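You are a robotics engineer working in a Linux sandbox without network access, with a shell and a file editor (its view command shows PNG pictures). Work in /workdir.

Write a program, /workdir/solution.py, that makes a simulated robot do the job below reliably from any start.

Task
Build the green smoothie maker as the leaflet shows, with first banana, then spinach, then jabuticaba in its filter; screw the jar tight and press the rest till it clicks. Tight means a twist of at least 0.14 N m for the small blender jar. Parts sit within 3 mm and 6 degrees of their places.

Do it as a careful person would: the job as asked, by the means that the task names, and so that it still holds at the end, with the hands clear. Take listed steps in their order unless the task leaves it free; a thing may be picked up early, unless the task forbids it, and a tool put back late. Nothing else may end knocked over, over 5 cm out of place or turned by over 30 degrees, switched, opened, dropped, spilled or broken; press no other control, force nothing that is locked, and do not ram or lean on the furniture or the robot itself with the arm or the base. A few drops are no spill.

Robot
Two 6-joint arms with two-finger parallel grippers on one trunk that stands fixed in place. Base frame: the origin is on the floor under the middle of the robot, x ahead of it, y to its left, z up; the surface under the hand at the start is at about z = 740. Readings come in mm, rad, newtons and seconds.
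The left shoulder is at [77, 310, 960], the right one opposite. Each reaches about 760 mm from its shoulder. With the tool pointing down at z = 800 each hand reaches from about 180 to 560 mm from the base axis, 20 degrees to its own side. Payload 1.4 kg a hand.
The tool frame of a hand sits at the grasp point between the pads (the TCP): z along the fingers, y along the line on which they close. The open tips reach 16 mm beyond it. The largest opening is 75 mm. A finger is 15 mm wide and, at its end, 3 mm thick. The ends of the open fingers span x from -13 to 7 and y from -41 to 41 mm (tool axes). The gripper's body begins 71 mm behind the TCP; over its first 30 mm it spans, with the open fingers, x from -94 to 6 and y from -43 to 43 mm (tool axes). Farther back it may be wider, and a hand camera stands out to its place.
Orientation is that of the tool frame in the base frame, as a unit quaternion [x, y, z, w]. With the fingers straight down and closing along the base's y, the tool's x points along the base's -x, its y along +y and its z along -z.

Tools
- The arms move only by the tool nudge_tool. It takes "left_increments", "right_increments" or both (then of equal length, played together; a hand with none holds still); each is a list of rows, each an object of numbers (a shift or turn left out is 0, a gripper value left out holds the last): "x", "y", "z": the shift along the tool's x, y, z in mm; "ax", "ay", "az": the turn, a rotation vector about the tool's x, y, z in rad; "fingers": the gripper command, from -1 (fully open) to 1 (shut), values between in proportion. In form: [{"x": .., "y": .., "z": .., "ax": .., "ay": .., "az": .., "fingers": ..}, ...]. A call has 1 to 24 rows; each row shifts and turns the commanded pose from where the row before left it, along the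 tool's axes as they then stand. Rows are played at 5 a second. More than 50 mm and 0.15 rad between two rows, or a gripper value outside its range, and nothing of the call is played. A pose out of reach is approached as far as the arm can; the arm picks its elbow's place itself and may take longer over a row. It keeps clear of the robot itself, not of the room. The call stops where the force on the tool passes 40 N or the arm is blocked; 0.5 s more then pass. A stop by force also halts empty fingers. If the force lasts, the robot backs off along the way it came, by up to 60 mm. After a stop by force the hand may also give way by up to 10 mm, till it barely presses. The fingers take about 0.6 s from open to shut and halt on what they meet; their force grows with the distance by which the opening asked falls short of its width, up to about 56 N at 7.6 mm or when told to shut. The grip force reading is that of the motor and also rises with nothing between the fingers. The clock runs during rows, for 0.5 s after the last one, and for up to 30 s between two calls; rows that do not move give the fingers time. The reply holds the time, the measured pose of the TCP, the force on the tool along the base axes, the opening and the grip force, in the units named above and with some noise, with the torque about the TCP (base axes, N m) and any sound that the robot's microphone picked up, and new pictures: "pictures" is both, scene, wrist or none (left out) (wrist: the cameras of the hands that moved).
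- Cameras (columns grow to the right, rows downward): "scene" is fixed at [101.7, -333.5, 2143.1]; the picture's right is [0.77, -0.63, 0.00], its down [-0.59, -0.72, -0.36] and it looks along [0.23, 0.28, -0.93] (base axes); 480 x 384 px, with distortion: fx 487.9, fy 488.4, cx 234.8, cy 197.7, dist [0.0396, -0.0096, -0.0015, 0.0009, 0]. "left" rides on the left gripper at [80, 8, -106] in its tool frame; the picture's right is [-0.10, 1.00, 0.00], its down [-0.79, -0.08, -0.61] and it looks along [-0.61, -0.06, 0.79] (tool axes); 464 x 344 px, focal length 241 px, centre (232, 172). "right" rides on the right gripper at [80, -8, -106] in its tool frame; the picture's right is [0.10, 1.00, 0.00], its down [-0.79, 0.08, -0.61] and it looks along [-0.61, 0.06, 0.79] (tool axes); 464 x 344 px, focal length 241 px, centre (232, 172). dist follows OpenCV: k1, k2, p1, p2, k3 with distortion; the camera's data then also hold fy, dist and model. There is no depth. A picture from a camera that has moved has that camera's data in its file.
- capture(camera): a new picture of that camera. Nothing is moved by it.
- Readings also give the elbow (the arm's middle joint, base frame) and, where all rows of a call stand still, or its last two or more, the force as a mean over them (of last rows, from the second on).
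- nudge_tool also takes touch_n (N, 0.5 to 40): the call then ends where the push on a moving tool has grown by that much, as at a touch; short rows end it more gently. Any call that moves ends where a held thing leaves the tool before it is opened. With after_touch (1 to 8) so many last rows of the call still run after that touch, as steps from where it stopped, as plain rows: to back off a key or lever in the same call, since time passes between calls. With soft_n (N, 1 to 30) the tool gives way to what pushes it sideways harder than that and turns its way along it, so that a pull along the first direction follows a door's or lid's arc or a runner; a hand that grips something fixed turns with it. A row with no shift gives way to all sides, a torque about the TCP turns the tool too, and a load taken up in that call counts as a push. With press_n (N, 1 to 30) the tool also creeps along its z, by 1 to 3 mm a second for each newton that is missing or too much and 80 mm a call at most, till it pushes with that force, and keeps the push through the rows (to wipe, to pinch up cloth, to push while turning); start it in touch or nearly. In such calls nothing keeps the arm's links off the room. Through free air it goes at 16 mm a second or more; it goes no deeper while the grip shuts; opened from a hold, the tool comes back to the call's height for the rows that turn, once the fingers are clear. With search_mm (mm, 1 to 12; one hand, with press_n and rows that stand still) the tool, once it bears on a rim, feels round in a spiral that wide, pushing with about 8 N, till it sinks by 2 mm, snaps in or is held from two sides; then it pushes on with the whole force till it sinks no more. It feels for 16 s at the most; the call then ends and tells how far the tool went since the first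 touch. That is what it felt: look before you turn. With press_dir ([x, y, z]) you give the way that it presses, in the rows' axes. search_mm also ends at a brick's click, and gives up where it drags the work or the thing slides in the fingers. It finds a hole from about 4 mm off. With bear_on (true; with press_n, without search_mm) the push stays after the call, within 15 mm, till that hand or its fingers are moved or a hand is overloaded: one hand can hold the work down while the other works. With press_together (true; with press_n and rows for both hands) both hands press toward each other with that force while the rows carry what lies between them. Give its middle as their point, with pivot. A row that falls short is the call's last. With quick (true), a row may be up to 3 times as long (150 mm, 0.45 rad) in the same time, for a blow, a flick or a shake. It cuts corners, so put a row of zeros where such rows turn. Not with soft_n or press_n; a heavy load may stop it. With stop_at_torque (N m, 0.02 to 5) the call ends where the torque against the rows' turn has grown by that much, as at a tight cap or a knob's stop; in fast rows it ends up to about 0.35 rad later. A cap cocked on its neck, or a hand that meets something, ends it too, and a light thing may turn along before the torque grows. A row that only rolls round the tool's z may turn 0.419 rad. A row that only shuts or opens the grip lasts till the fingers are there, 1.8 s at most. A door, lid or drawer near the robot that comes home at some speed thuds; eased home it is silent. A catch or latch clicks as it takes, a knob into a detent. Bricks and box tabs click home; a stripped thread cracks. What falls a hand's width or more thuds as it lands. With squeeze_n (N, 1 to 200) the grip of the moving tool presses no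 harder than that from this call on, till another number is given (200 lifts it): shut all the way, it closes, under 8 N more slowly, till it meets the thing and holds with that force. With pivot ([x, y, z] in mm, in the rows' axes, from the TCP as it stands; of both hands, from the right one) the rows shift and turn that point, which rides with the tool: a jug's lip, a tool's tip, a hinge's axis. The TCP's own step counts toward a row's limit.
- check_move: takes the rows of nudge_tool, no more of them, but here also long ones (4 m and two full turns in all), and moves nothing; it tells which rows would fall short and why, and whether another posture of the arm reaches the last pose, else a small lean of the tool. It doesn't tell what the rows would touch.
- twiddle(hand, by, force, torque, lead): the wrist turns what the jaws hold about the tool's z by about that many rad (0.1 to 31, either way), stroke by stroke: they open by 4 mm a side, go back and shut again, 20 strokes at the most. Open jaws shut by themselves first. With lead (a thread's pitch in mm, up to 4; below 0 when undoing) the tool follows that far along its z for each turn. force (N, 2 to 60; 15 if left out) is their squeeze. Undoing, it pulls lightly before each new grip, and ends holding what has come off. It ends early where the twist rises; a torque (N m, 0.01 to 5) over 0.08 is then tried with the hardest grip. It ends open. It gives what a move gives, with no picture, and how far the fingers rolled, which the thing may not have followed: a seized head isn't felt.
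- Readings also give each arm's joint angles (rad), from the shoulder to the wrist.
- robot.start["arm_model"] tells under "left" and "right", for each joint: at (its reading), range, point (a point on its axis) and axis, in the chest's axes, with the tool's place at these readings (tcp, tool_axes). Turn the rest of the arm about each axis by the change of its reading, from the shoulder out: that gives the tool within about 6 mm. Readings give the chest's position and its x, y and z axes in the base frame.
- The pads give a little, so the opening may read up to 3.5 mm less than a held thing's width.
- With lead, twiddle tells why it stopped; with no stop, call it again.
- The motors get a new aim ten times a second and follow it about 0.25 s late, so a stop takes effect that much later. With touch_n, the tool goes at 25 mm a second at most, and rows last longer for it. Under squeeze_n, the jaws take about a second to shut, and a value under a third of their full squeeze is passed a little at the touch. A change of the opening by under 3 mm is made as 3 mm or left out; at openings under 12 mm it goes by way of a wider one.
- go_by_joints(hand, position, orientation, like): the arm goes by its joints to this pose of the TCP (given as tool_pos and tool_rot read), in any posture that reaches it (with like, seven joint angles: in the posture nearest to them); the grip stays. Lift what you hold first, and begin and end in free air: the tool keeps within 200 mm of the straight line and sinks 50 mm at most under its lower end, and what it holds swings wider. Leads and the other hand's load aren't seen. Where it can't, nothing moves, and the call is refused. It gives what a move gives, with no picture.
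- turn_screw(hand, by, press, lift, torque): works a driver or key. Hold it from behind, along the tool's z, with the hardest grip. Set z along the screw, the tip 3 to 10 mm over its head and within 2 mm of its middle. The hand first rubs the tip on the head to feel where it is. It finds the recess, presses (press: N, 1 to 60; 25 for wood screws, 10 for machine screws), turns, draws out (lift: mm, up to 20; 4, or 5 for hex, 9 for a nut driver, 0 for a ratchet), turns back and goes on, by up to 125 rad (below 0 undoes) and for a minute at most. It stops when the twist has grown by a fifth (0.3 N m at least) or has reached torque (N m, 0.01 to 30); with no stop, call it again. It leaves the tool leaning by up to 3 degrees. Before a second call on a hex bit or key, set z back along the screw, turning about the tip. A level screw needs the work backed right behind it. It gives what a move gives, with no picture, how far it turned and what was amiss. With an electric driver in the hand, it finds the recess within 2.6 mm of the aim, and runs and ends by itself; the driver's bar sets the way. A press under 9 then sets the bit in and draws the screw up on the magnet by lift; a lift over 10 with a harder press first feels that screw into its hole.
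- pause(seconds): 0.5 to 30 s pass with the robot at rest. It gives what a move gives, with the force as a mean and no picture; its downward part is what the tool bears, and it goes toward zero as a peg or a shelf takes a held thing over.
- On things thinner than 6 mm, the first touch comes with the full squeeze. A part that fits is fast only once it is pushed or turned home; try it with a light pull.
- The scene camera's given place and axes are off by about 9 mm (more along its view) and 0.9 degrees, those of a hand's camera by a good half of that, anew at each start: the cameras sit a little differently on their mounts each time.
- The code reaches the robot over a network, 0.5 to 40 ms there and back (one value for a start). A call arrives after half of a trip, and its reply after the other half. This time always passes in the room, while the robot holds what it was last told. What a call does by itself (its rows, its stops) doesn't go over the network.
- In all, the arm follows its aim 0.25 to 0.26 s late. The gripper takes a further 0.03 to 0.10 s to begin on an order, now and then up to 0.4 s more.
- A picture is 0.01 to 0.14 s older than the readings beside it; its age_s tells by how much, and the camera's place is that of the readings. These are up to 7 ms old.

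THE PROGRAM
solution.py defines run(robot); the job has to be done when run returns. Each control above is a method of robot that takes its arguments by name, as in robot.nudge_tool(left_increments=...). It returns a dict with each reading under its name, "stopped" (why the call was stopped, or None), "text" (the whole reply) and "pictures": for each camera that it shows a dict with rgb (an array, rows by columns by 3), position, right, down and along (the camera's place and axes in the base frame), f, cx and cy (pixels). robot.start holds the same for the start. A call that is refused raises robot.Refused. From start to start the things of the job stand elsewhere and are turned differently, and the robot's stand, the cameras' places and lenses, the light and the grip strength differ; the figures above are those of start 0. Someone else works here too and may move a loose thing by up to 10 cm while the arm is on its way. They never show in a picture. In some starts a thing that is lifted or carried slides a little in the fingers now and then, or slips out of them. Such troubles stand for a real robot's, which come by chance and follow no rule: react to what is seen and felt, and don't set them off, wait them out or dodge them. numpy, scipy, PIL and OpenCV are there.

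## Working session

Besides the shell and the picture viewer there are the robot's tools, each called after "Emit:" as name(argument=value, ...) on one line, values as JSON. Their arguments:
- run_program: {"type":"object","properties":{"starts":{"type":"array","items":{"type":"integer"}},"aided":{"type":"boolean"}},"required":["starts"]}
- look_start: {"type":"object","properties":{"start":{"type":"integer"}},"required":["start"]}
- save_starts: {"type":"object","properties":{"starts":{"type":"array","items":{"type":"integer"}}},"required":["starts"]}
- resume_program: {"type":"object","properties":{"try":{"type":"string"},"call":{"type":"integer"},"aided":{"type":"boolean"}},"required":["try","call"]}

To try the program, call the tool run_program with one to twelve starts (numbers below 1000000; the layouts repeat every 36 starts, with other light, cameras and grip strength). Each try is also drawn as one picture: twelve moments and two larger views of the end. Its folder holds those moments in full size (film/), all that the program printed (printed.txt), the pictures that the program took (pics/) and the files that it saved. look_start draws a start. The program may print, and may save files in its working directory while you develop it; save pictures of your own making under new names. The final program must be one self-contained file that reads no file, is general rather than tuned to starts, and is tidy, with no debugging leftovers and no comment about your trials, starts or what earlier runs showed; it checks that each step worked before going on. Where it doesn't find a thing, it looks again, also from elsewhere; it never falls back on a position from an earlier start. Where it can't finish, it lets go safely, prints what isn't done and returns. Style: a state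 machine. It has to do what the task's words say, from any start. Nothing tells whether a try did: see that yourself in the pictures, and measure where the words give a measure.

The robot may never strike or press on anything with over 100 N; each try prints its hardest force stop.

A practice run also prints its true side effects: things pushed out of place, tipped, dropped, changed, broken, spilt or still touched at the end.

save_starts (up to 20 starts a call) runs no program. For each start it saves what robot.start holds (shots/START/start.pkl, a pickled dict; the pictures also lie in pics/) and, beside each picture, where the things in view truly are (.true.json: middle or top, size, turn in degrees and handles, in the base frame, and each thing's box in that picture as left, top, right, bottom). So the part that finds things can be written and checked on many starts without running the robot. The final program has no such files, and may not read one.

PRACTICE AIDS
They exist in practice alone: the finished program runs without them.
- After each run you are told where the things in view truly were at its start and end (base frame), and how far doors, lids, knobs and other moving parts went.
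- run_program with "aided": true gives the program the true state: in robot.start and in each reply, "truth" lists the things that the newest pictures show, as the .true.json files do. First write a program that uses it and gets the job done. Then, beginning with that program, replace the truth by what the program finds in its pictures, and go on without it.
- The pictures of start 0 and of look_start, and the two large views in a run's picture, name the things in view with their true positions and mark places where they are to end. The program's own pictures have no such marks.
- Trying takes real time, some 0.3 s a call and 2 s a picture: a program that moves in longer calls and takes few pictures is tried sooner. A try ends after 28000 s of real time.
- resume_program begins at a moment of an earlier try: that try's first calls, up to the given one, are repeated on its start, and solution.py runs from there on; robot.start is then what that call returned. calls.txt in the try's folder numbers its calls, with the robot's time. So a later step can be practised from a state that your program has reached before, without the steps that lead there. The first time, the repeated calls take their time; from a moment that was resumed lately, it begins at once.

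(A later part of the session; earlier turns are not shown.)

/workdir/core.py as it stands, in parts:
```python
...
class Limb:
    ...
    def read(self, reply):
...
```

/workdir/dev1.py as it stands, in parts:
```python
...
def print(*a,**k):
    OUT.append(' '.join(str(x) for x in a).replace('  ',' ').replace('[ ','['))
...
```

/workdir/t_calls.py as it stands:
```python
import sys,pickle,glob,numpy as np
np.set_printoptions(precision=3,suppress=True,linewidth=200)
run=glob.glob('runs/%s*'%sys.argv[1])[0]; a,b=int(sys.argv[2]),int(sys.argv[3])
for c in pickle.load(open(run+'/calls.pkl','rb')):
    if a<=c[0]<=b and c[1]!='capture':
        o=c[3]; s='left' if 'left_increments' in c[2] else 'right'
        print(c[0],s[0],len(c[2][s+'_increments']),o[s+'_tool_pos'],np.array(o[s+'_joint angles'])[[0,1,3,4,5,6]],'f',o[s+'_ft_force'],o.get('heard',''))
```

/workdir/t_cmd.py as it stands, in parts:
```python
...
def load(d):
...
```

```bash
cd /workdir && cat > judge.py <<'E'
import sys,pickle,glob,re
for pat in sys.argv[1:]:
  for run in sorted(glob.glob('runs/%s*'%pat)):
    C=pickle.load(open(run+'/calls.pkl','rb')); M=pickle.load(open(run+'/marks.pkl','rb')); txt=open(run+'/log.txt').read()
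    ms=sorted(M); st=lambda n:next((b for a,b in ms[::-1] if a<n),'')
    H=[(c[0],c[3]['heard']) for c in C if c[3].get('heard') and c[3]['heard']!='thud']
    net=sum(h.count('snap')-h.count('pop') for _,h in H)
    ks=[k for k in ms if k[1]=='SCREW jar']; thread='-'
    if ks:
        T=M[ks[0]]['truth']; E=M[ms[-1]]['truth']; thread='%d'%((T['jar']['yaw']-T['collar']['yaw']-E['jar']['yaw']+E['collar']['yaw']+180)%360+180)
    print(run[5:],'net',net,'thread',thread,' '.join('%s(%s#%d)'%(h,st(n)[:3]+st(n)[st(n).find(' '):][:4],n) for n,h in H))
    for l in txt.split('\n'):
        if l and not l.startswith((' ','==','END','The smoothie')): print('      ',l[:150])
E
python3 judge.py 051
```

```text
051_start16 net 4 thread 361 snap(INS clu#69) snap(TAM col#222) pop(SCR jar#408) snap(TIG jar#514) snap(INS lid#821) snap(INS cap#890)
       insert: the base is not seen where it was
       insert: the base is not seen where it was
       insert: the base is not seen where it was
       !! TRUTH moved gasket [451. 206. 755.] -> [450. 200. 755.] tilt 1 yaw -90.0
       screw: the right arm fell short: stopped in row 9 (right hand): the arm was blocked (hand on something outside); the commanded pose is now the measure
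051_start17 net 4 thread 360 snap(INS clu#62) snap(TAM col#180) pop(SCR jar#354) snap(TIG jar#461) snap(INS lid#835) snap(INS cap#930)
051_start18 net 4 thread 360 snap(INS clu#87) snap(TAM col#188) pop(SCR jar#396) snap(TIG jar#479) pop(REC jar#554) snap(TIG jar#576) snap, pop(INS lid#919) snap(REF lid#938) snap(INS cap#1029)
       tighten: the fingers missed the jar's rim
       tighten: the right arm fell short: stopped in row 5 (right hand): the held thing left the tool; the commanded pose is now the measured one
       tighten: the right arm fell short: stopped in row 7 (right hand): the held thing left the tool; the commanded pose is now the measured one
       tighten: the fingers missed the jar's rim
       tighten: the left arm fell short: stopped in row 11 (left hand): the arm was blocked (hand on something outside); the commanded pose is now the measur
       !! TRUTH moved cap [568. -365. 748.] -> [590. -298. 748.] tilt 0 yaw -78.0
       grasp: the cap is not where it was
051_start19 net 4 thread 361 snap(INS clu#73) snap(TAM col#173) pop(SCR jar#337) snap(TIG jar#400) snap(INS lid#704) snap(INS cap#770)
051_start20 net 4 thread 363 snap(INS clu#71) snap(TAM col#170) pop(REG jar#321) snap(TIG jar#495) snap(INS lid#848) snap(INS cap#893)
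       !! TRUTH moved gasket [448. 219. 755.] -> [449. 213. 756.] tilt 1 yaw -85.0
       check: the jar sits askew
       screw: the fingers missed the jar's rim
       tighten: the fingers missed the jar's rim
051_start21 net 4 thread 363 snap(INS clu#75) snap(TAM col#285) pop(SCR jar#498) snap(TIG jar#651) snap(INS lid#909) snap, pop(INS cap#950) snap(REF cap#967)
       insert: the base is not seen where it was
       insert: the base is not seen where it was
       insert: the base is not seen where it was
       insert: the base is not seen where it was
       insert: the base is not seen where it was
       !! TRUTH moved gasket [469. 226. 755.] -> [469. 220. 755.] tilt 0 yaw -88.0
       screw: the fingers missed the jar's rim
       screw: the fingers missed the jar's rim
       screw: the right arm fell short: stopped in row 9 (right hand): the arm was blocked (hand on something outside); the commanded pose is now the measure
       tighten: the right arm fell short: row 1 (row 1: the arm can't take that pose from this posture; short by 0.0 mm and 0.087 rad)
051_start22 net 4 thread 360 snap(INS clu#65) snap(TAM col#153) pop(SCR jar#365) snap(TIG jar#451) snap(INS lid#802) snap(INS cap#854)
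       screw: the fingers missed the jar's rim
       locate: the banana is not where it was
       locate: the banana is not where it was
       grasp: the right arm fell short: row 3 (row 3: the arm would meet the robot's body; short by 3.0 mm and 0.0 rad)
051_start23 net 4 thread 360 snap(INS clu#73) snap(TAM col#180) pop(SCR jar#440) snap(TIG jar#534) snap(INS lid#888) snap(INS cap#931)
```

```bash
cd /workdir && cp -r src old/v51 && for s in 16 21; do echo "## $s"; grep -n -B6 "the base is not seen" runs/051_start$s/log.txt | grep -v "^--" | cut -c1-130 | head -24; done
```

```text
## 16
79- look33 #98 r: base 0.68/0.73
80- look34 #102 r: base 0.43/0.51 pad 0.76(2)
81- look35 #103 l: base 0.48(2) pad 0.65
82-  pad est [2.2 -1.1 43.7] tilt 0.3 | err [1.6 -1.1 -0.3] true tilt 1 yaw -131
83-== INSERT pad #104 t178 try0
84- look36 #105 r: -base 0.32/0.41
85:insert: the base is not seen where it was
88- look37 #108 r: base 0.42/0.51
89- look38 #110 r: base 0.45/0.52 pad 0.69
90- look39 #111 l: base 0.51 pad 0.66
91-  pad est [-3. -0.2 43.3] tilt 0.4 | err [1.5 -1.2 -0.7] true tilt 0 yaw -131
92-== INSERT pad #112 t186 try1
93- look40 #113 r: -base 0.35/0.41
94:insert: the base is not seen where it was
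97- look41 #116 r: base 0.46/0.55
98- look42 #118 r: base 0.50/0.56 pad 0.70
99- look43 #119 l: base 0.50 pad 0.64
100-  pad est [0.4 0.2 44.3] tilt 0.2 | err [0.8 -0.8 -0.7] true tilt 1 yaw -130
101-== INSERT pad #120 t195 try2
102- look44 #121 r: -base 0.33/0.40
103:insert: the base is not seen where it was
## 21
117- look51 #144 r: base 0.60
118- look52 #148 r: base 0.39 pad 0.45(2) coll 0.52
119- look53 #149 l: base 0.42 coll 0.52
120-  collar est [-3.9 0.2 38.8] tilt 0.9 | err [0.3 -0.3 -0.2] true tilt 1 yaw -127
121-== INSERT collar #150 t238 try0
122- look54 #151 r: -base 0.32
123:insert: the base is not seen where it was
126- look55 #154 r: base 0.46
127- look56 #156 r: base 0.44 pad 0.51 coll 0.50
128- look57 #157 l: base 0.43 coll 0.50
129-  collar est [-0.7 1.7 37.2] tilt 0.5 | err [-0.6 -0.7 0.2] true tilt 1 yaw -126
130-== INSERT collar #158 t246 try1
131- look58 #159 r: -base 0.33
132:insert: the base is not seen where it was
135- look59 #162 r: base 0.45
136- look60 #164 r: base 0.46 pad 0.72 coll 0.63
137- look61 #165 l: base 0.47 coll 0.54
138-  collar est [-1.1 0.1 43.8] tilt 0.4 | err [0.1 -0.3 -0.2] true tilt 0 yaw -126
139-== INSERT collar #166 t255 try2
140- look62 #167 r: -base 0.32
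141:insert: the base is not seen where it was
159- look69 #193 r: base 0.62
160- look70 #197 r: base 0.50 pad 0.51 coll 0.56
161- look71 #198 l: base 0.43 coll 0.52
```

```bash
cd /workdir && for s in 16 20 21; do echo "## $s"; grep -n -B9 "TRUTH moved gasket" runs/051_start$s/log.txt | cut -c1-130; done; cat show3.py
```

```text
## 16
224- look98 #276 r: base 0.72 coll 0.68
225- look99 #279 l: gask 0.57 base 0.73 lid 0.66
226-== GRASP gasket #279 t414 try0
227-  grip swing 0.00 pitch 32 aside -36 place swing 0.00
228-  gasket est [448.1 203.6 755.1] tilt 0.2 | err [-2.9 -2.4 0.1] true tilt 0 yaw -89
229- look100 #282 l: gask 0.65
230- look101 #284 l: gask 0.63
231- look102 #286 l: gask 0.62
232-  settle [-1.  0.7 1.9] -> [0.6 -0.6 1.2] 1
233:!! TRUTH moved gasket [451. 206. 755.] -> [450. 200. 755.] tilt 1 yaw -90.0
## 20
182- look80 #224 r: base 0.70 coll 0.74
183- look81 #227 l: gask 0.66 lid 0.76
184-== GRASP gasket #227 t340 try0
185-  grip swing 0.00 pitch 34 aside -36 place swing 0.00
186-  gasket est [443.8 221.2 755. ] tilt 0.1 | err [-4.2 2.2 -0. ] true tilt 0 yaw -85
187- look82 #230 l: gask 0.61
188- look83 #232 l: gask 0.65
189- look84 #234 l: gask 0.63
190-  settle [-0.1 -1.4 2.7] -> [-0.9 -0.1 0.9] 2
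191:!! TRUTH moved gasket [448. 219. 755.] -> [449. 213. 756.] tilt 1 yaw -85.0
## 21
255- look113 #335 r: base 0.60 coll 0.68
256- look114 #338 l: gask 0.58 base 0.65(2) lid 0.70
257-== GRASP gasket #338 t490 try0
258-  grip swing 0.00 pitch 24 aside -36 place swing 0.00
259-  gasket est [461.3 228.9 755.1] tilt 0.1 | err [-7.7 2.9 0.1] true tilt 0 yaw -86
260- look115 #341 l: gask 0.65
261- look116 #343 l: gask 0.59
262- look117 #345 l: gask 0.58
263-  settle [-1.2 -0.1 0.8] -> [-0.5 -0.4 0.6] 1
264:!! TRUTH moved gasket [469. 226. 755.] -> [469. 220. 755.] tilt 0 yaw -88.0
# show3.py RUN i,j,k names [crop] : looks with the belief (before and after sighting) drawn on them
import sys,pickle,glob,cv2,numpy as np
exec(open('core.py').read()+open('dev1.py').read())
run=glob.glob('runs/%s*'%sys.argv[1])[0]; L=pickle.load(open(run+'/looks.pkl','rb')); ims=[]
crop=[int(v) for v in sys.argv[4].split(',')] if len(sys.argv)>4 else (0,0,464,344)
for i in map(int,sys.argv[2].split(',')):
    l=L[i]; job=unpack(l['job']); v=view_of(job,l); sc=640/(crop[2]-crop[0])
    im=cv2.rotate((255*(l['pic']['rgb'][:,:,::-1]/255.)**.65).astype(np.uint8),cv2.ROTATE_180)[crop[1]:crop[3],crop[0]:crop[2]]
    im=cv2.resize(im,None,fx=sc,fy=sc,interpolation=cv2.INTER_CUBIC)
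    for n in [n for n in sys.argv[3].split(',') if n]:
        part=job.parts[n]
        for col in ((0,0,255),(0,255,0)):
            pts=visible_edges(part.shape,inverse(v.camera)@part.pose,job.belief.neighbours(v,part))[0]; u=v.picture.project(pts); u=u[v.picture.shows(u)]
            for q in (np.array([463,343])-u-crop[:2]+.5)*sc-.5: cv2.circle(im,tuple(q.round().astype(int)),1,col,-1) if col[1] else cv2.circle(im,tuple(q.round().astype(int)),0,col,-1)
            if col[2]: job.belief.sight(v,part,0)
    cv2.putText(im,'%d %s'%(i,l['side']),(5,20),0,.7,(0,255,255),2); ims.append(im)
n=min(len(ims),2)
while len(ims)%n: ims.append(ims[0]*0)
cv2.imwrite('v.png',np.vstack([np.hstack(ims[i:i+n]) for i in range(0,len(ims),n)]))
```

```bash
cd /workdir && python3 show3.py 051_start16 102,103 gasket && cp v.png v1.png && python3 show3.py 051_start21 54,55,58,62 base 130,90,330,240 && grep -A3 "TRUTH moved gasket" runs/051_start16/log.txt | cut -c1-150
```

```text
!! TRUTH moved gasket [451. 206. 755.] -> [450. 200. 755.] tilt 1 yaw -90.0
  #288 t426 l {'squeeze_n': 12} f [0.1 -0.4 0.6] w 7.6 gf 23.5 | 
 look103 #291 l: gask 0.67(2)
  in hand [3.8 35.9 15.3] axis [-30.9 -1.8 -48.2]
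```

View /workdir/v1.png

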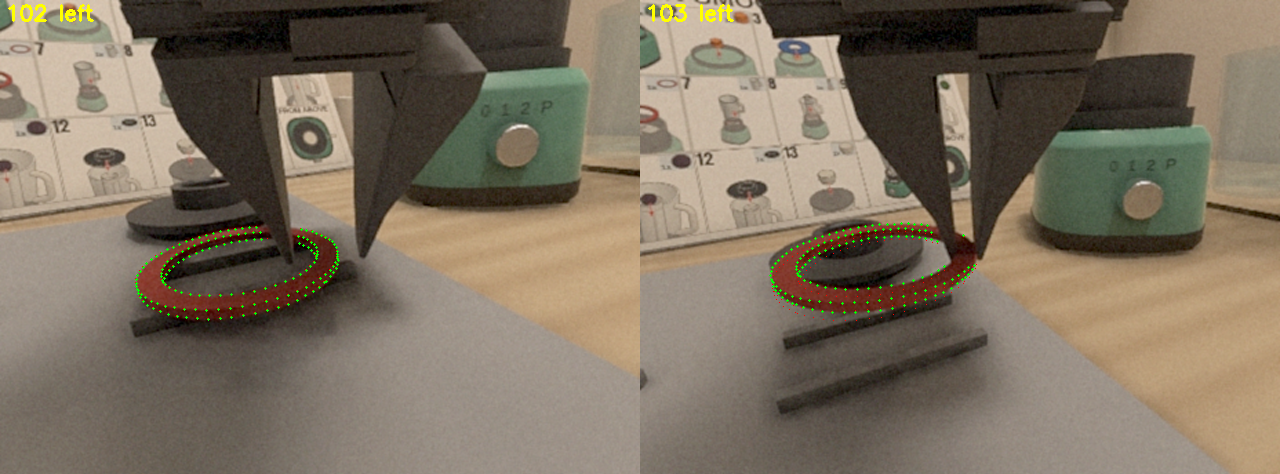

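View /workdir/v.png

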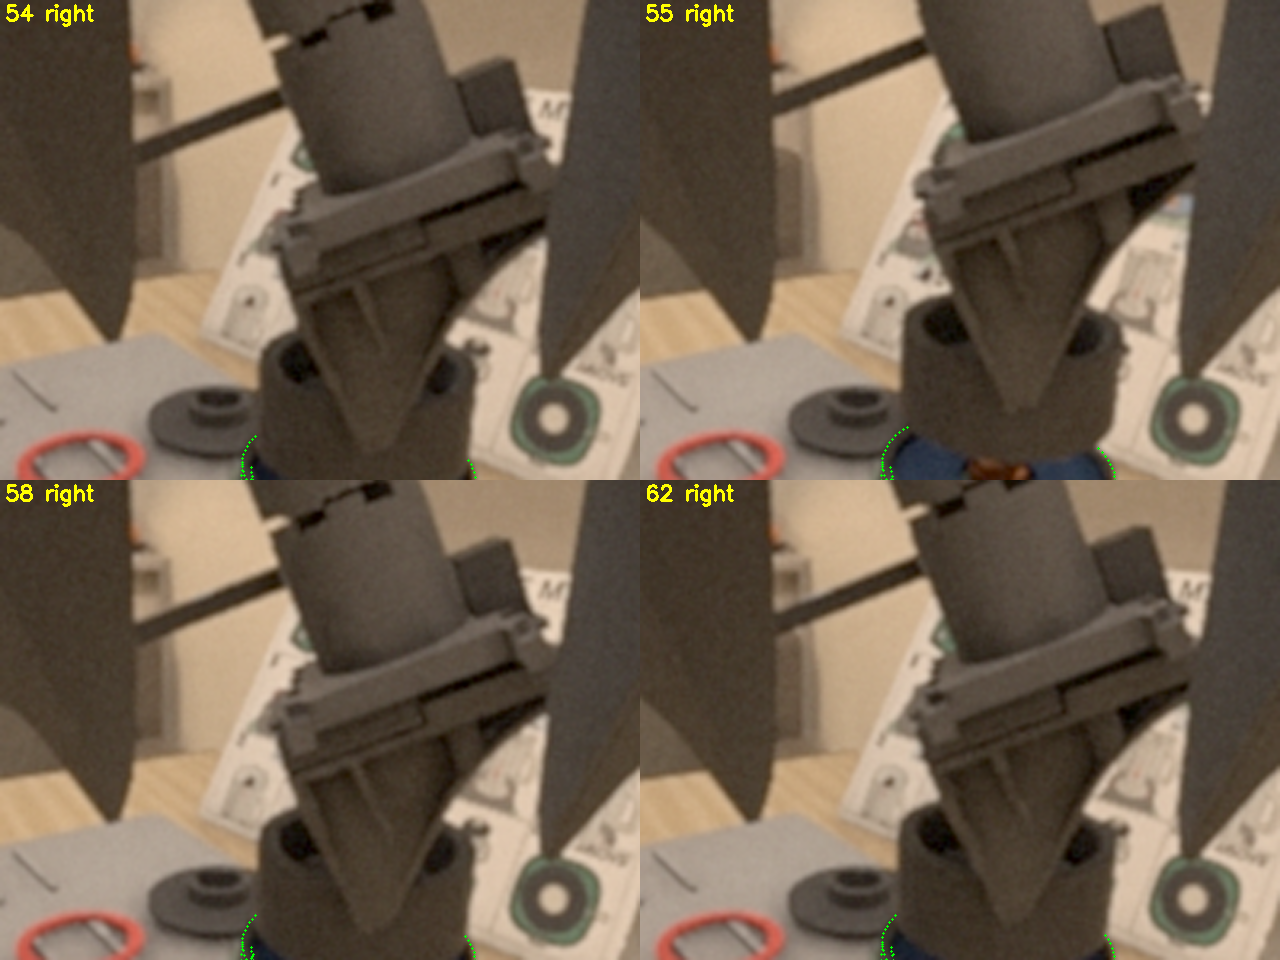

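```bash
cd /workdir && python3 show3.py 051_start21 54,51 base 180,200,310,290 && cp v.png v1.png && python3 show3.py 051_start16 36,33 base 180,200,310,290 && python3 -c "
import cv2,numpy as np; cv2.imwrite('v.png',np.vstack([cv2.imread('v1.png'),cv2.imread('v.png')]))"
```

```text
(no output)
```

View /workdir/v.png

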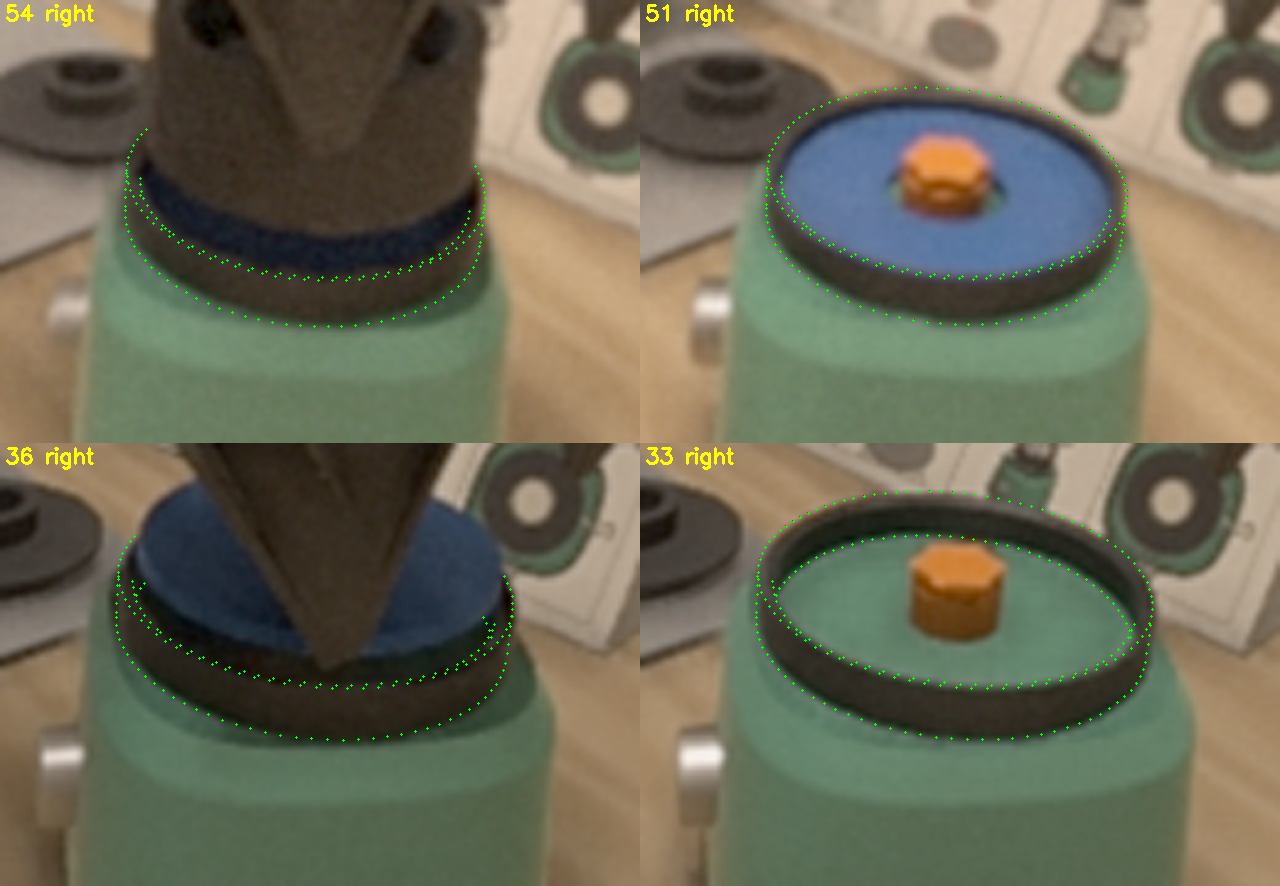

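```bash
cd /workdir && cat > t_scr.sh <<'E'
#!/bin/bash
awk '/^== CHECK jar/{on=1} /^== LOCATE filter/{exit} on' runs/$1/log.txt | grep -v "^ look" | sed -e "s/{'squeeze_n': \([0-9]*\)}/sq\1/; s/ true: jar/ J/; s/pitch //; s/ base -.*//; s/ f \[[^]]*\]//; s/ gf [0-9.]* |//; s/the commanded.*//; s/tw0/ /g; s/tw-0/ -/g; s/ t[0-9]* / /; s/  */ /g" | cut -c1-${2:-150}
E
chmod +x t_scr.sh; ./t_scr.sh 051_start18 | head -90
```

```text
== CHECK jar #360 try0
 jar est [1.3 -0.3 36.4] tilt 2.3 | err [1.3 0.2 0.4] true tilt 0 yaw -87
== SCREW jar #362 try0
 settle [-0.5 -3.6 -6.5] -> [-0.5 -0.1 0.4] 10
 #377 r sq7 w 4.3 
 #378 r sq200 w 3.6 
 stroke 60 58 felt [-0.3 0.3] screwed 59 handle -153 stalled 0 J -149.0 tilt 0 35.0 coll -123.0 6.0
 settle [-0.9 -2.2 4.8] -> [-0.8 -0.4 -0.7] 7
 #396 r sq7 w 3.2 heard: pop
 #397 r sq200 w 2.5 
 stroke 60 58 felt [-1.3 1. ] screwed 118 handle 147 stalled 0 J 146.0 tilt 0 34.0 coll -125.0 6.0
 settle [-1.4 -1.8 1.6] -> [-1.5 -0.1 -2.4] 11
 #419 r sq7 w 4.3 
 #420 r sq200 w 4.0 
 stroke 60 58 felt [-1. 0.8] screwed 178 handle 88 stalled 0 J 86.0 tilt 0 33.0 coll -125.0 6.0
 settle [-1.1 -2.2 1.3] -> [0.2 -1.9 -0.6] 11
 #442 r sq7 w 3.6 
 #443 r sq200 w 3.6 
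 stroke 60 58 felt [0.1 -0.1] screwed 237 handle 29 stalled 0 J 21.0 tilt 0 33.0 coll -127.0 8.0
 settle [-2.8 -3. 2.7] -> [0.2 -0.9 -1.4] 2
 #456 r sq7 w 4.3 
 #457 r sq200 w 3.6 
 stroke 60 58 felt [0.6 -0.5] screwed 296 handle -30 stalled 0 J -41.0 tilt 0 33.0 coll -128.0 8.0
== TIGHTEN jar #464 try0
 press 12 l
 press 17 l
 #479 l w 74.9 heard: snap
 press 22 l
 settle [-1.8 -0.3 1.7] -> [-0.2 0.8 -1.8] 3
 #486 r sq7 w 3.6 
 #487 r sq200 w 3.2 .17 .24 .15 .13 .16 .38 .32 .21 .26 .26 .59 .59
 stroke 60 58 felt [-0.6 0.5] screwed 347 handle -81 stalled 1 J -88.0 tilt 0 31.0 coll -128.0 6.0
 settle [-0.8 -1.4 -0.9] -> [0.7 -0.4 1.2] 1
 #510 r sq7 w 0.0 
 #511 r sq200 w 0.0 
tighten: the fingers missed the jar's rim
== RECOVER jar #511 try1
== SCREW jar #520 try1
 bearing jar near -81 -> -89 true -88.0
== TIGHTEN jar #523 try1
 settle [-2.8 0.3 3.8] -> [-0.4 -0.1 -0.4] 4
 #542 r sq7 w 4.0 
 #543 r sq200 w 3.2 .31 .34 .38 .39
 #549 r w 0.0 stopped in row 5 (right hand): the held thing left the tool; 
tighten: the right arm fell short: stopped in row 5 (right hand): the held thing left the tool; 
== RECOVER jar #549 try2
 #554 l w 74.9 heard: pop
== SCREW jar #558 try2
 bearing jar near -89 -> -91 true -92.0
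== TIGHTEN jar #561 try2
 press 12 l
 press 17 l
 #576 l w 74.9 heard: snap
 press 22 l
 settle [-2.6 -1.6 3.2] -> [-0.8 0.2 0.7] 8
 #588 r sq7 w 3.6 
 #589 r sq200 w 2.9 .31
 #592 r w 0.0 stopped in row 7 (right hand): the held thing left the tool; 
tighten: the right arm fell short: stopped in row 7 (right hand): the held thing left the tool; 
== RECOVER jar #592 try3
== SCREW jar #600 try3
 bearing jar near -91 -> -91 true -92.0
== TIGHTEN jar #603 try3
 settle [-2.8 -1.2 -5.8] -> [-1.1 0. 4.7] 14
 #633 r sq7 w 0.0 
 #634 r sq200 w 0.0 
tighten: the fingers missed the jar's rim
== RECOVER jar #634 try4
== SCREW jar #642 try4
 bearing jar near -91 -> -95 true -92.0
== TIGHTEN jar #645 try4
 #658 l w 74.9 stopped in row 11 (left hand): the arm was blocked (hand on something outside); 
tighten: the left arm fell short: stopped in row 11 (left hand): the arm was blocked (hand on something outside); 
== RECOVER jar #658 try5
== SCREW jar #663 try5
 bearing jar near -95 -> -93 true -92.0
== TIGHTEN jar #666 try5
 settle [-1.5 -0.4 3.8] -> [0.1 1.7 0.9] 12
 #693 r sq7 w 4.7 
 #694 r sq200 w 4.0 .55 .64
 stroke 60 58 felt [-2.1 1.8] screwed 353 handle -99 stalled 1 J -92.0 tilt 0 31.0 coll -128.0 6.0
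== ADVANCE jar #705 try5
```

```bash
cd /workdir && for s in 16 20 21; do echo "## $s"; ./t_scr.sh 051_start$s 125 | grep -v "sq7 w [2-9]\.. $\|sq200 w [2-9]\.. $\|press\|^== RECOVER"; done
```

```text
## 16
== CHECK jar #404 try0
 jar est [-0.7 0.5 37. ] tilt 0.7 | err [-1. 1.2 1. ] true tilt 0 yaw -114
== SCREW jar #406 try0
 #408 r w 24.1 heard: pop
 #415 r w 24.1 stopped in row 9 (right hand): the arm was blocked (hand on something outside); 
screw: the right arm fell short: stopped in row 9 (right hand): the arm was blocked (hand on something outside); 
== CHECK jar #416 try1
 jar est [-3.3 -0.6 36.2] tilt 2.1 | err [-10.3 -1. -2.8] true tilt 4 yaw -120
== SCREW jar #418 try1
 settle [-3. -2.4 0.5] -> [-0.3 0.4 -1.8] 2
 stroke 60 56 felt [-1.1 1.1] screwed 59 handle -177 stalled 0 J -179.0 tilt 0 36.0 coll -135.0 8.0
 settle [-2.2 -0.6 1.7] -> [-0.1 -0.6 -1.2] 9
 stroke 60 56 felt [-1.1 1.1] screwed 118 handle 124 stalled 0 J 123.0 tilt 0 35.0 coll -136.0 8.0
 settle [-2.2 -1.9 2.5] -> [-0.4 0. -0.5] 6
 stroke 60 56 felt [-1. 1.] screwed 177 handle 65 stalled 0 J 63.0 tilt 0 34.0 coll -137.0 8.0
 settle [-1.6 -1.4 3. ] -> [0.1 -0.4 -0.2] 3
 stroke 60 56 felt [-1.4 1.4] screwed 236 handle 7 stalled 0 J 3.0 tilt 0 34.0 coll -139.0 8.0
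 settle [-2.4 -1.9 -0.3] -> [-0.8 -0.2 0.8] 1
 stroke 60 56 felt [-2. 2.] screwed 295 handle -53 stalled 0 J -57.0 tilt 0 33.0 coll -141.0 8.0
== TIGHTEN jar #498 try1
 #514 l w 74.8 heard: snap stopped in row 9 (left hand): the force on the tool passed its limit at 40 N (the readings are fro
 settle [-3. -0.2 7.2] -> [0. -0.2 0.8] 5
 #524 r sq200 w 2.8 .15 .01 .10 .17 .17 .10 -.07 .03 .08 .01 .03 .09 .17 .19
 stroke 60 56 felt [-1.8 1.8] screwed 355 handle -112 stalled 0 J -113.0 tilt 0 31.0 coll -137.0 6.0
 settle [-1.2 -2.2 3.9] -> [-0.8 0.3 1.2] 5
 #554 r sq200 w 3.1 .33 .33 .42 .50 .58
 stroke 51 56 felt [-2. 2.] screwed 374 handle -131 stalled 1 J -125.0 tilt 0 31.0 coll -137.0 6.0
== ADVANCE jar #567 try1
## 20
== CHECK jar #309 try0
 jar est [7.7 3.9 40.7] tilt 5.0 | err [7.6 4. 4.7] true tilt 0 yaw -84
check: the jar sits askew
== REGRIP jar #311 try1
 jar est [6.5 3.2 40. ] tilt 5.3 | err [6.5 3.3 4. ] true tilt 0 yaw -84
 settle [-0.8 -1.4 -4.4] -> [-0.1 -0.7 -1.7] 4
 #321 r sq200 w 4.8 heard: pop
== CARRY jar #323 try1
 jar est [-0.3 -1.7 71.2] tilt 0.4 | err [1.2 -0.5 1.2] true tilt 2 yaw -70
 bearing jar near -86 -> -75 true -70.0
 jar est [1.7 -1.1 74.6] tilt 1.5 | err [3.7 -1.9 2.6] true tilt 1 yaw -81
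== INSERT jar #333 try1
 jar est [-0.7 -0. 54.3] tilt 1.0 | err [1.9 -1.9 1.3] true tilt 1 yaw -82
 jar est [0.4 1.2 40.9] tilt 0.3 | err [2.4 -1.6 -0.1] true tilt 1 yaw -81
== RELEASE jar #338 try1
== CHECK jar #342 try1
 jar est [1.4 -1.5 36.3] tilt 1.0 | err [1.4 -1.3 -0.7] true tilt 0 yaw -81
== SCREW jar #344 try1
 settle [-3.3 -0.4 -3.9] -> [-2.1 3. 8.8] 14
 #363 r sq7 w 0.0 
 #364 r sq200 w 0.0 
screw: the fingers missed the jar's rim
== CHECK jar #367 try2
 jar est [-0.2 0.3 37.3] tilt 0.7 | err [-0.3 0.6 0.3] true tilt 0 yaw -81
== SCREW jar #369 try2
 settle [-1.8 -3. 2.7] -> [-0.8 -0.1 -0.6] 12
 stroke 60 58 felt [0.3 -0.3] screwed 59 handle -145 stalled 0 J -143.0 tilt 0 36.0 coll -120.0 8.0
 settle [-1.9 -1.4 -3.8] -> [-0.6 -0.4 1.2] 8
 stroke 60 58 felt [0.1 -0.1] screwed 118 handle 156 stalled 0 J 159.0 tilt 0 35.0 coll -120.0 8.0
 settle [-2.3 -1.7 -4.1] -> [-0.9 1.3 -0.2] 10
 stroke 60 58 felt [0.3 -0.3] screwed 177 handle 96 stalled 0 J 98.0 tilt 0 34.0 coll -123.0 8.0
 settle [-1.3 -1.9 5.9] -> [-0.2 0.5 1.2] 7
 stroke 60 58 felt [0.1 -0.1] screwed 236 handle 38 stalled 0 J 34.0 tilt 0 34.0 coll -125.0 8.0
 settle [-2.4 -2. -1.4] -> [0.3 -0.4 3.8] 14
 stroke 60 58 felt [-0.1 0.1] screwed 296 handle -22 stalled 0 J -26.0 tilt 0 33.0 coll -128.0 8.0
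== TIGHTEN jar #480 try2
 #495 l w 75.0 heard: snap
 settle [-3.3 -2.3 0.9] -> [-2.2 0.3 1.8] 14
 #513 r sq7 w 0.0 
 #514 r sq200 w 0.0 
tighten: the fingers missed the jar's rim
== SCREW jar #523 try3
 bearing jar near -22 -> -22 true -26.0
 settle [-1.5 -0.4 6.6] -> [0.2 -0.1 -0.3] 10
 stroke 4 58 felt [-0.7 0.6] screwed 299 handle -25 stalled 0 J -34.0 tilt 0 32.0 coll -128.0 6.0
== TIGHTEN jar #547 try3
 settle [-1.3 -0.1 2.4] -> [-0.1 -0.1 1. ] 6
 #570 r sq200 w 3.2 .21 .09 .09 .13 .10 .10 .07 .17 .16 .12 .15 .11 .37 .23
 stroke 60 58 felt [-0.7 0.6] screwed 358 handle -84 stalled 0 J -92.0 tilt 0 31.0 coll -128.0 6.0
 settle [-4.3 -2.1 -1.6] -> [-0.6 1.7 0.5] 10
 #606 r sq200 w 3.5 .16 .40 .59 .93
 stroke 60 56 felt [-1. 1.] screwed 372 handle -98 stalled 1 J -95.0 tilt 0 31.0 coll -129.0 6.0
== ADVANCE jar #619 try3
## 21
== CHECK jar #494 try0
 jar est [0.2 -0.4 36.8] tilt 0.6 | err [-0. -0.4 0.8] true tilt 0 yaw -113
== SCREW jar #496 try0
 #498 r w 24.3 heard: pop
 settle [-0.8 -2.6 -1. ] -> [-0.1 -0.7 -2.1] 2
 #503 r sq7 w 21.0 
 #504 r sq200 w 10.8 
screw: the fingers missed the jar's rim
== CHECK jar #508 try1
 jar est [0. 0. 35.5] tilt 0.5 | err [-25.5 41.6 -2.5] true tilt 27 yaw -92
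 jar est [6.1 0.6 34.6] tilt 5.3 | err [-19.3 42.2 -3.4] true tilt 27 yaw -92
== SCREW jar #512 try1
 settle [1.4 -3.8 17.2] -> [-3. -0.4 -2.6] 10
 #526 r sq7 w 18.6 
 #527 r sq200 w 12.0 
screw: the fingers missed the jar's rim
== CHECK jar #531 try2
 jar est [0. 0. 35.5] tilt 0.5 | err [-28.5 40.1 -2.5] true tilt 27 yaw -77
 jar est [0. 0. 35.5] tilt 0.5 | err [-28.5 40.1 -2.5] true tilt 27 yaw -77
 jar est [0. 0. 35.5] tilt 0.5 | err [-28.2 39.9 -1.5] true tilt 27 yaw -79
 jar est [0. 0. 35.5] tilt 0.5 | err [-28.2 39.9 -1.5] true tilt 27 yaw -79
== SCREW jar #542 try2
 #552 r w 24.0 stopped in row 9 (right hand): the arm was blocked (hand on something outside); 
screw: the right arm fell short: stopped in row 9 (right hand): the arm was blocked (hand on something outside); 
== CHECK jar #553 try3
 jar est [4. -2.4 38.4] tilt 3.0 | err [3.5 -1.8 1.4] true tilt 0 yaw -89
== SCREW jar #555 try3
 settle [-3.5 -1.3 2.1] -> [0.5 -0.7 -0.3] 2
 stroke 60 56 felt [-0.4 0.3] screwed 59 handle 177 stalled 0 J -153.0 tilt 0 36.0 coll -96.0 8.0
 settle [-1.2 -1.1 6.6] -> [0.4 0.4 -0.4] 4
 stroke 60 56 felt [-1.1 0.9] screwed 119 handle 118 stalled 0 J 145.0 tilt 0 35.0 coll -99.0 8.0
 settle [-2.5 -1.3 -3.9] -> [0.5 -0.7 -1.7] 3
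 stroke 60 56 felt [-0.2 0.2] screwed 177 handle 59 stalled 0 J 81.0 tilt 0 34.0 coll -101.0 8.0
 settle [-1.7 -1.1 4.2] -> [0.3 -0.2 -1.5] 7
 stroke 60 56 felt [-0.1 0.1] screwed 236 handle 0 stalled 0 J 19.0 tilt 0 33.0 coll -103.0 8.0
 settle [-2.2 -1.9 2.2] -> [0.1 -0.7 1.2] 5
 stroke 60 56 felt [-0.2 0.2] screwed 295 handle -59 stalled 0 J -44.0 tilt 0 33.0 coll -105.0 8.0
== TIGHTEN jar #636 try3
 #651 l w 75.0 heard: snap
 settle [-1.7 -2.7 3.3] -> [0.4 0.6 -0.9] 5
 #661 r sq200 w 2.7 -.03 .13 .15 .14 .12 .12 .30 .22 .18 .33 .30 .76 .99
 #677 r w 23.7 right hand out of reach, approached as far as the arm can: row 1 (row 1: the arm can't take that pose from thi
tighten: the right arm fell short: row 1 (row 1: the arm can't take that pose from this posture; short by 0.0 mm and 0.087 ra
== SCREW jar #684 try4
 bearing jar near -113 -> -92 true -95.0
== TIGHTEN jar #687 try4
 settle [-1.8 -0.6 3.3] -> [-0.1 0.4 0.2] 8
 #712 r sq200 w 3.9 .62 .75
 stroke 60 56 felt [-1.9 1.7] screwed 356 handle -99 stalled 1 J -95.0 tilt 0 31.0 coll -105.0 6.0
== ADVANCE jar #722 try4
```

```bash
cd /workdir && cat t_goes.py; python3 t_goes.py 051_start21 486 503; python3 t_calls.py 051_start21 488 502; python3 t_goes.py 051_start16 398 416;  python3 t_calls.py 051_start16 400 415
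```

```text
import sys,pickle,glob,numpy as np
np.set_printoptions(precision=1,suppress=True,linewidth=200)
run=glob.glob('runs/%s*'%sys.argv[1])[0]; a,b=int(sys.argv[2]),int(sys.argv[3])
for g in pickle.load(open(run+'/goes.pkl','rb')):
    if a<=g['call']<=b:
        print(g['call'],'want',(g['goal']-g['p0'])[:3,3],'got',(g['p1']-g['p0'])[:3,3],'dq want',1000*(g['qg']-g['q0'])[:4],'got',1000*(g['q1']-g['q0'])[:4],'lag0',1000*g['lag0'][:4],'el %.2f'%g['q1'][2])
487 want [ -0.1  -0.1 -14.3] got [ -0.2  -0.1 -16.4] dq want [  0.1  -5.8  66.  -60.6] got [  0.  -3.  68. -63.] lag0 [ 2.  -4.7 -4.   5. ] el 1.15
492 want [ 0.   0.  43.9] got [-6.5 -5.2 17.1] dq want [  -0.    27.1 -219.3  193.6] got [   0.   48. -195.  229.] lag0 [  0. -11. -24. -30.] el 0.98
497 want [ 62.  -73.   24.7] got [ 63.2 -73.2  19. ] dq want [-347.   -22.7    9.9  -88.3] got [-348.   -6.   -4.  -74.] lag0 [-0. -8. -5. -5.] el 0.97
499 want [ -0.2   2.  -16.3] got [  1.3   0.8 -20.1] dq want [   4.2  -25.1  115.7 -108.2] got [  1.2 -11.  100.  -94. ] lag0 [-2. -8.  5. -5.] el 1.07
488 r 15 [515.1, 55.9, 1009.0] [0.747 0.606 1.154 0.492 1.895 0.129] f [1.4, 0.8, -0.9] 
491 r 3 [519.3, 58.2, 1021.3] [0.745 0.595 1.147 0.471 1.901 0.124] f [-0.4, 0.0, -0.5] 
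492 r 8 [513.5, 51.0, 1000.8] [0.744 0.606 1.171 0.501 1.901 0.119] f [-4.9, -5.1, -1.8] 
493 r 13 [506.1, 45.2, 1018.1] [0.744 0.654 0.976 0.73  1.895 0.115] f [-1.8, -0.5, -0.5] 
494 r 1 [506.1, 45.2, 1018.2] [0.744 0.654 0.976 0.73  1.895 0.115] f [-1.4, -1.0, -1.9] 
498 r 13 [567.4, -24.2, 1036.7] [ 0.396  0.648  0.972  0.656  1.148 -0.236] f [-1.3, -0.8, 0.8] pop
499 r 1 [567.4, -24.2, 1036.6] [ 0.396  0.648  0.972  0.656  1.148 -0.236] f [-0.1, -0.1, -0.1] 
500 r 11 [568.0, -21.4, 1016.6] [ 0.401  0.637  1.072  0.562  1.155 -0.229] f [1.2, 1.1, 1.1] 
501 r 6 [566.6, -17.7, 1015.7] [ 0.403  0.634  1.089  0.539  1.14  -0.227] f [1.5, -0.2, -0.1] 
502 r 6 [567.8, -19.4, 1015.4] [ 0.405  0.634  1.089  0.539  1.154 -0.225] f [2.0, 1.2, 0.1] 
402 want [ 0.   0.  38.9] got [-4.5 -4.8 18.5] dq want [  -0.    36.1 -216.6  180.8] got [   0.   44. -180.  192.] lag0 [  0.  -1. -26. -23.] el 0.94
407 want [ 54.1 -78.6  18.1] got [ 53.5 -79.9  15.4] dq want [-370.9  -73.7  124.7 -175.9] got [-371.2  -63.   105.  -147. ] lag0 [-0.  0. -5. -5.] el 1.05
409 want [  1.7   3.1 -19.3] got [ 9.3  6.4 -2.2] dq want [   3.7  -17.4  118.4 -122.4] got [   3.2  -23.    96.  -157. ] lag0 [-2.7 -2.8  5.  -5. ] el 1.14
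410 want [ -7.   -2.1 -17.7] got [-1.3  0.5  0. ] dq want [  0.8 -38.6 130.7 -92.4] got [   2.  -47.  114. -119.] lag0 [ 3.  -2.4  5.   5. ] el 1.26
411 want [ -5.8  -2.6 -17.7] got [-0.8 -0.4 -1.1] dq want [-0.2  7.8 23.  22.3] got [  0. -14.  29. -29.] lag0 [1.8 0.4 5.  5. ] el 1.29
412 want [ -4.9  -2.2 -16.6] got [-2.3  1.3 -0.5] dq want [ 0.3 20.5 -9.1 53.6] got [  1.   6. -10.  21.] lag0 [ 0.8  8.  -1.   5. ] el 1.28
413 want [ -2.6  -3.4 -16.1] got [ 0.6 -0.4 -1.5] dq want [-3.2 17.2  3.6 30.4] got [ -1.2  -2.    7.  -11. ] lag0 [ 1.2  8.  -4.1  5. ] el 1.28
401 r 3 [530.2, 27.0, 1025.3] [0.717 0.606 1.096 0.562 2.012 0.204] f [2.2, 2.6, 0.7] 
402 r 8 [524.4, 20.8, 1012.1] [0.717 0.607 1.122 0.585 2.014 0.202] f [-0.1, 0.9, 0.0] 
403 r 12 [519.8, 15.8, 1031.2] [0.717 0.651 0.942 0.777 2.018 0.199] f [-0.8, -1.7, -0.7] 
404 r 1 [519.8, 15.8, 1031.2] [0.717 0.651 0.942 0.777 2.018 0.199] f [-0.7, -0.8, -0.1] 
408 r 13 [575.9, -61.7, 1041.5] [ 0.344  0.588  1.047  0.63   1.213 -0.187] f [-1.3, -0.7, -1.0] pop
409 r 1 [575.9, -61.7, 1041.5] [ 0.344  0.588  1.047  0.63   1.213 -0.187] f [-2.2, -0.5, -1.2] 
410 r 12 [584.8, -53.0, 1039.4] [ 0.351  0.565  1.143  0.473  1.21  -0.183] f [2.2, 0.9, 3.1] 
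411 r 14 [583.8, -52.4, 1039.4] [ 0.353  0.518  1.257  0.354  1.21  -0.18 ] f [3.3, 0.3, 4.7] 
412 r 10 [583.0, -52.8, 1038.3] [ 0.353  0.504  1.286  0.325  1.208 -0.182] f [0.6, 1.3, 5.6] 
413 r 9 [580.7, -51.5, 1037.7] [ 0.354  0.51   1.276  0.346  1.208 -0.175] f [1.0, -0.4, 6.7] 
414 r 9 [582.2, -53.9, 1036.2] [ 0.349  0.508  1.283  0.335  1.203 -0.178] f [1.4, 1.2, 9.4] 
415 r 9 [588.6, -50.9, 1046.6] [ 0.347  0.506  1.283  0.286  1.192 -0.176] f [-0.7, -0.1, 1.2] 
```

```bash
cd /workdir && python3 t_calls.py 051_start20 345 364 | cut -c1-110; python3 t_goes.py 051_start20 345 363 | cut -c1-170; echo; python3 t_calls.py 051_start18 617 634 | cut -c1-110
```

```text
346 r 14 [611.0, -7.5, 1058.5] [ 0.393  0.812  0.686  0.646  1.154 -0.194] f [-1.1, -1.1, -0.7] 
347 r 1 [611.1, -7.5, 1058.4] [ 0.393  0.812  0.686  0.646  1.154 -0.194] f [-0.2, 0.6, 0.4] 
348 r 13 [611.9, -6.6, 1030.6] [ 0.391  0.787  0.838  0.531  1.148 -0.188] f [3.9, 0.9, 0.8] 
349 r 12 [616.0, -4.4, 1040.1] [ 0.393  0.82   0.747  0.578  1.148 -0.19 ] f [-1.7, -0.9, -0.6] 
350 r 6 [612.9, -3.8, 1030.6] [ 0.393  0.822  0.77   0.576  1.138 -0.188] f [1.7, 0.3, 0.2] 
351 r 7 [613.9, -4.6, 1047.9] [ 0.394  0.817  0.723  0.604  1.154 -0.188] f [1.9, 0.8, 1.1] 
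352 r 6 [612.1, -2.9, 1045.4] [ 0.396  0.812  0.74   0.595  1.145 -0.187] f [2.1, 1.3, 0.8] 
353 r 8 [612.0, -2.2, 1041.2] [ 0.396  0.812  0.756  0.581  1.145 -0.187] f [1.4, -0.2, 0.0] 
354 r 5 [613.4, -3.6, 1045.3] [ 0.396  0.801  0.768  0.567  1.155 -0.185] f [2.0, 0.6, 0.7] 
355 r 5 [612.8, -2.9, 1043.8] [ 0.396  0.799  0.775  0.562  1.152 -0.187] f [1.9, 0.2, 0.3] 
356 r 8 [612.1, -2.5, 1043.1] [ 0.396  0.785  0.806  0.538  1.147 -0.188] f [2.1, 0.8, -0.4] 
357 r 5 [614.0, -3.1, 1044.9] [ 0.396  0.784  0.81   0.527  1.15  -0.183] f [-1.2, 0.4, -0.5] 
358 r 5 [611.1, -1.8, 1042.9] [ 0.398  0.78   0.82   0.529  1.143 -0.187] f [0.0, 0.6, 0.1] 
359 r 8 [611.5, -2.4, 1046.5] [ 0.396  0.773  0.824  0.522  1.143 -0.187] f [2.1, 0.6, 0.6] 
360 r 7 [610.6, -2.4, 1042.6] [ 0.398  0.757  0.871  0.487  1.143 -0.187] f [2.0, 1.0, 1.0] 
361 r 8 [610.5, -2.6, 1043.3] [ 0.396  0.745  0.895  0.464  1.143 -0.187] f [1.5, 0.0, 1.0] 
362 r 8 [610.2, -2.4, 1043.3] [ 0.396  0.737  0.915  0.447  1.14  -0.188] f [2.0, 1.7, 1.1] 
363 r 3 [610.6, -1.8, 1046.0] [ 0.396  0.731  0.922  0.435  1.14  -0.187] f [1.8, 0.5, 1.8] 
364 r 3 [610.6, -1.8, 1046.0] [ 0.396  0.731  0.922  0.435  1.14  -0.187] f [1.4, 0.9, 0.6] 
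345 want [ 56.2 -84.8   4.9] got [ 55.6 -84.1   3.9] dq want [-364.2    9.3  -48.3   46.4] got [-359.2   20.   -68.    67. ] lag0 [-0.   2.3 -1.7 -5. ] el 0.69
347 want [  1.6   1.1 -21. ] got [  0.    0.6 -27.7] dq want [  -0.6  -34.8  154.9 -130.9] got [  -2.  -25.  152. -115.] lag0 [-3.  -2.6  5.  -5. ] el 0.84
348 want [2.7 1.9 6.9] got [5.  1.4 9.4] dq want [  1.3  30.7 -82.4  51.4] got [  0.  33. -91.  47.] lag0 [-1.6 -8.   5.  -5. ] el 0.75
350 want [1.  0.2 6.8] got [ 1.7 -1.1 17.1] dq want [  3.2  -4.6 -13.1   4.8] got [  0.  -5. -47.  28.] lag0 [ 3.   3.7 -5.   5. ] el 0.72
352 want [ 0.  0. -4.] got [-0.2  0.7 -4.2] dq want [  0.   -6.6  28.2 -21.6] got [  0.   0.  16. -14.] lag0 [ 1.8 -2.6 -5.   4. ] el 0.76
355 want [ 0.  0. -4.] got [-0.8  0.3 -0.8] dq want [  0.   -5.7  26.3 -20.7] got [  0. -14.  31. -24.] lag0 [ 1.8  5.  -5.   5. ] el 0.81
358 want [ 0.  0. -4.] got [-0.1  0.5  3.5] dq want [  0.   -4.7  24.4 -19.8] got [ 0. -7.  4. -7.] lag0 [-0.2  5.3 -5.   5. ] el 0.82
359 want [ 0.  0. -4.] got [-0.5 -1.2 -3.9] dq want [  0.   -4.7  24.5 -19.8] got [  0. -16.  47. -35.] lag0 [-0.2 -5.7  5.  -5. ] el 0.87
360 want [ 0.  0. -4.] got [-0.7  0.9  0.6] dq want [  0.   -3.7  22.6 -18.9] got [  0. -12.  24. -23.] lag0 [-0.2  3.3 -5.   5. ] el 0.90
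361 want [ 0.  0. -4.] got [-0.3  0.2 -0.1] dq want [  0.   -3.3  21.8 -18.6] got [  0.  -8.  20. -17.] lag0 [-0.2  0.3  3.6 -0.9] el 0.92

617 r 4 [588.0, 22.0, 1046.5] [ 0.445  0.85   0.632  0.721  1.143 -0.136] f [-1.3, -1.0, -0.4] 
618 r 15 [587.7, 23.4, 1015.0] [ 0.449  0.808  0.829  0.576  1.148 -0.134] f [2.2, 0.8, 0.3] 
619 r 13 [589.5, 26.7, 1022.2] [ 0.454  0.843  0.735  0.635  1.155 -0.129] f [-2.3, -1.4, -0.8] 
620 r 6 [590.1, 26.6, 1022.3] [ 0.452  0.841  0.738  0.63   1.155 -0.129] f [-0.1, -0.6, 0.1] 
621 r 6 [588.5, 23.5, 1014.6] [ 0.452  0.834  0.77   0.627  1.169 -0.127] f [2.2, 1.3, -0.6] 
622 r 7 [590.1, 24.1, 1025.9] [ 0.449  0.836  0.735  0.639  1.154 -0.133] f [0.4, 0.1, 0.3] 
623 r 10 [588.7, 23.8, 1026.1] [ 0.449  0.82   0.764  0.62   1.148 -0.133] f [0.0, -0.5, -0.1] 
624 r 5 [590.5, 23.3, 1027.8] [ 0.449  0.815  0.773  0.606  1.157 -0.133] f [-1.2, -0.5, 0.1] 
625 r 8 [591.0, 23.2, 1027.3] [ 0.447  0.805  0.799  0.581  1.157 -0.133] f [0.2, 0.6, 0.2] 
626 r 5 [590.2, 24.2, 1029.5] [ 0.447  0.805  0.794  0.586  1.148 -0.133] f [1.7, 0.2, 0.1] 
627 r 7 [589.4, 23.7, 1026.6] [ 0.447  0.792  0.827  0.564  1.148 -0.133] f [3.0, 1.3, 1.3] 
628 r 4 [590.0, 24.2, 1028.3] [ 0.449  0.787  0.834  0.55   1.148 -0.133] f [6.1, 1.8, 2.0] 
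629 r 8 [589.8, 23.3, 1027.7] [ 0.445  0.771  0.873  0.52   1.145 -0.133] f [2.6, 1.6, 0.4] 
630 r 8 [589.8, 24.9, 1029.8] [ 0.449  0.763  0.89   0.499  1.147 -0.133] f [2.0, 0.5, 0.2] 
631 r 7 [589.7, 23.8, 1028.6] [ 0.447  0.756  0.906  0.487  1.145 -0.133] f [1.5, 0.9, 1.0] 
632 r 7 [588.9, 24.2, 1025.0] [ 0.447  0.747  0.937  0.461  1.147 -0.133] f [1.3, 1.2, 1.2] 
633 r 3 [589.3, 24.2, 1028.4] [ 0.449  0.74   0.942  0.454  1.147 -0.134] f [0.5, 0.7, 1.1] 
634 r 3 [589.3, 24.2, 1028.4] [ 0.449  0.74   0.942  0.454  1.147 -0.134] f [1.1, 0.0, -0.2] 
```

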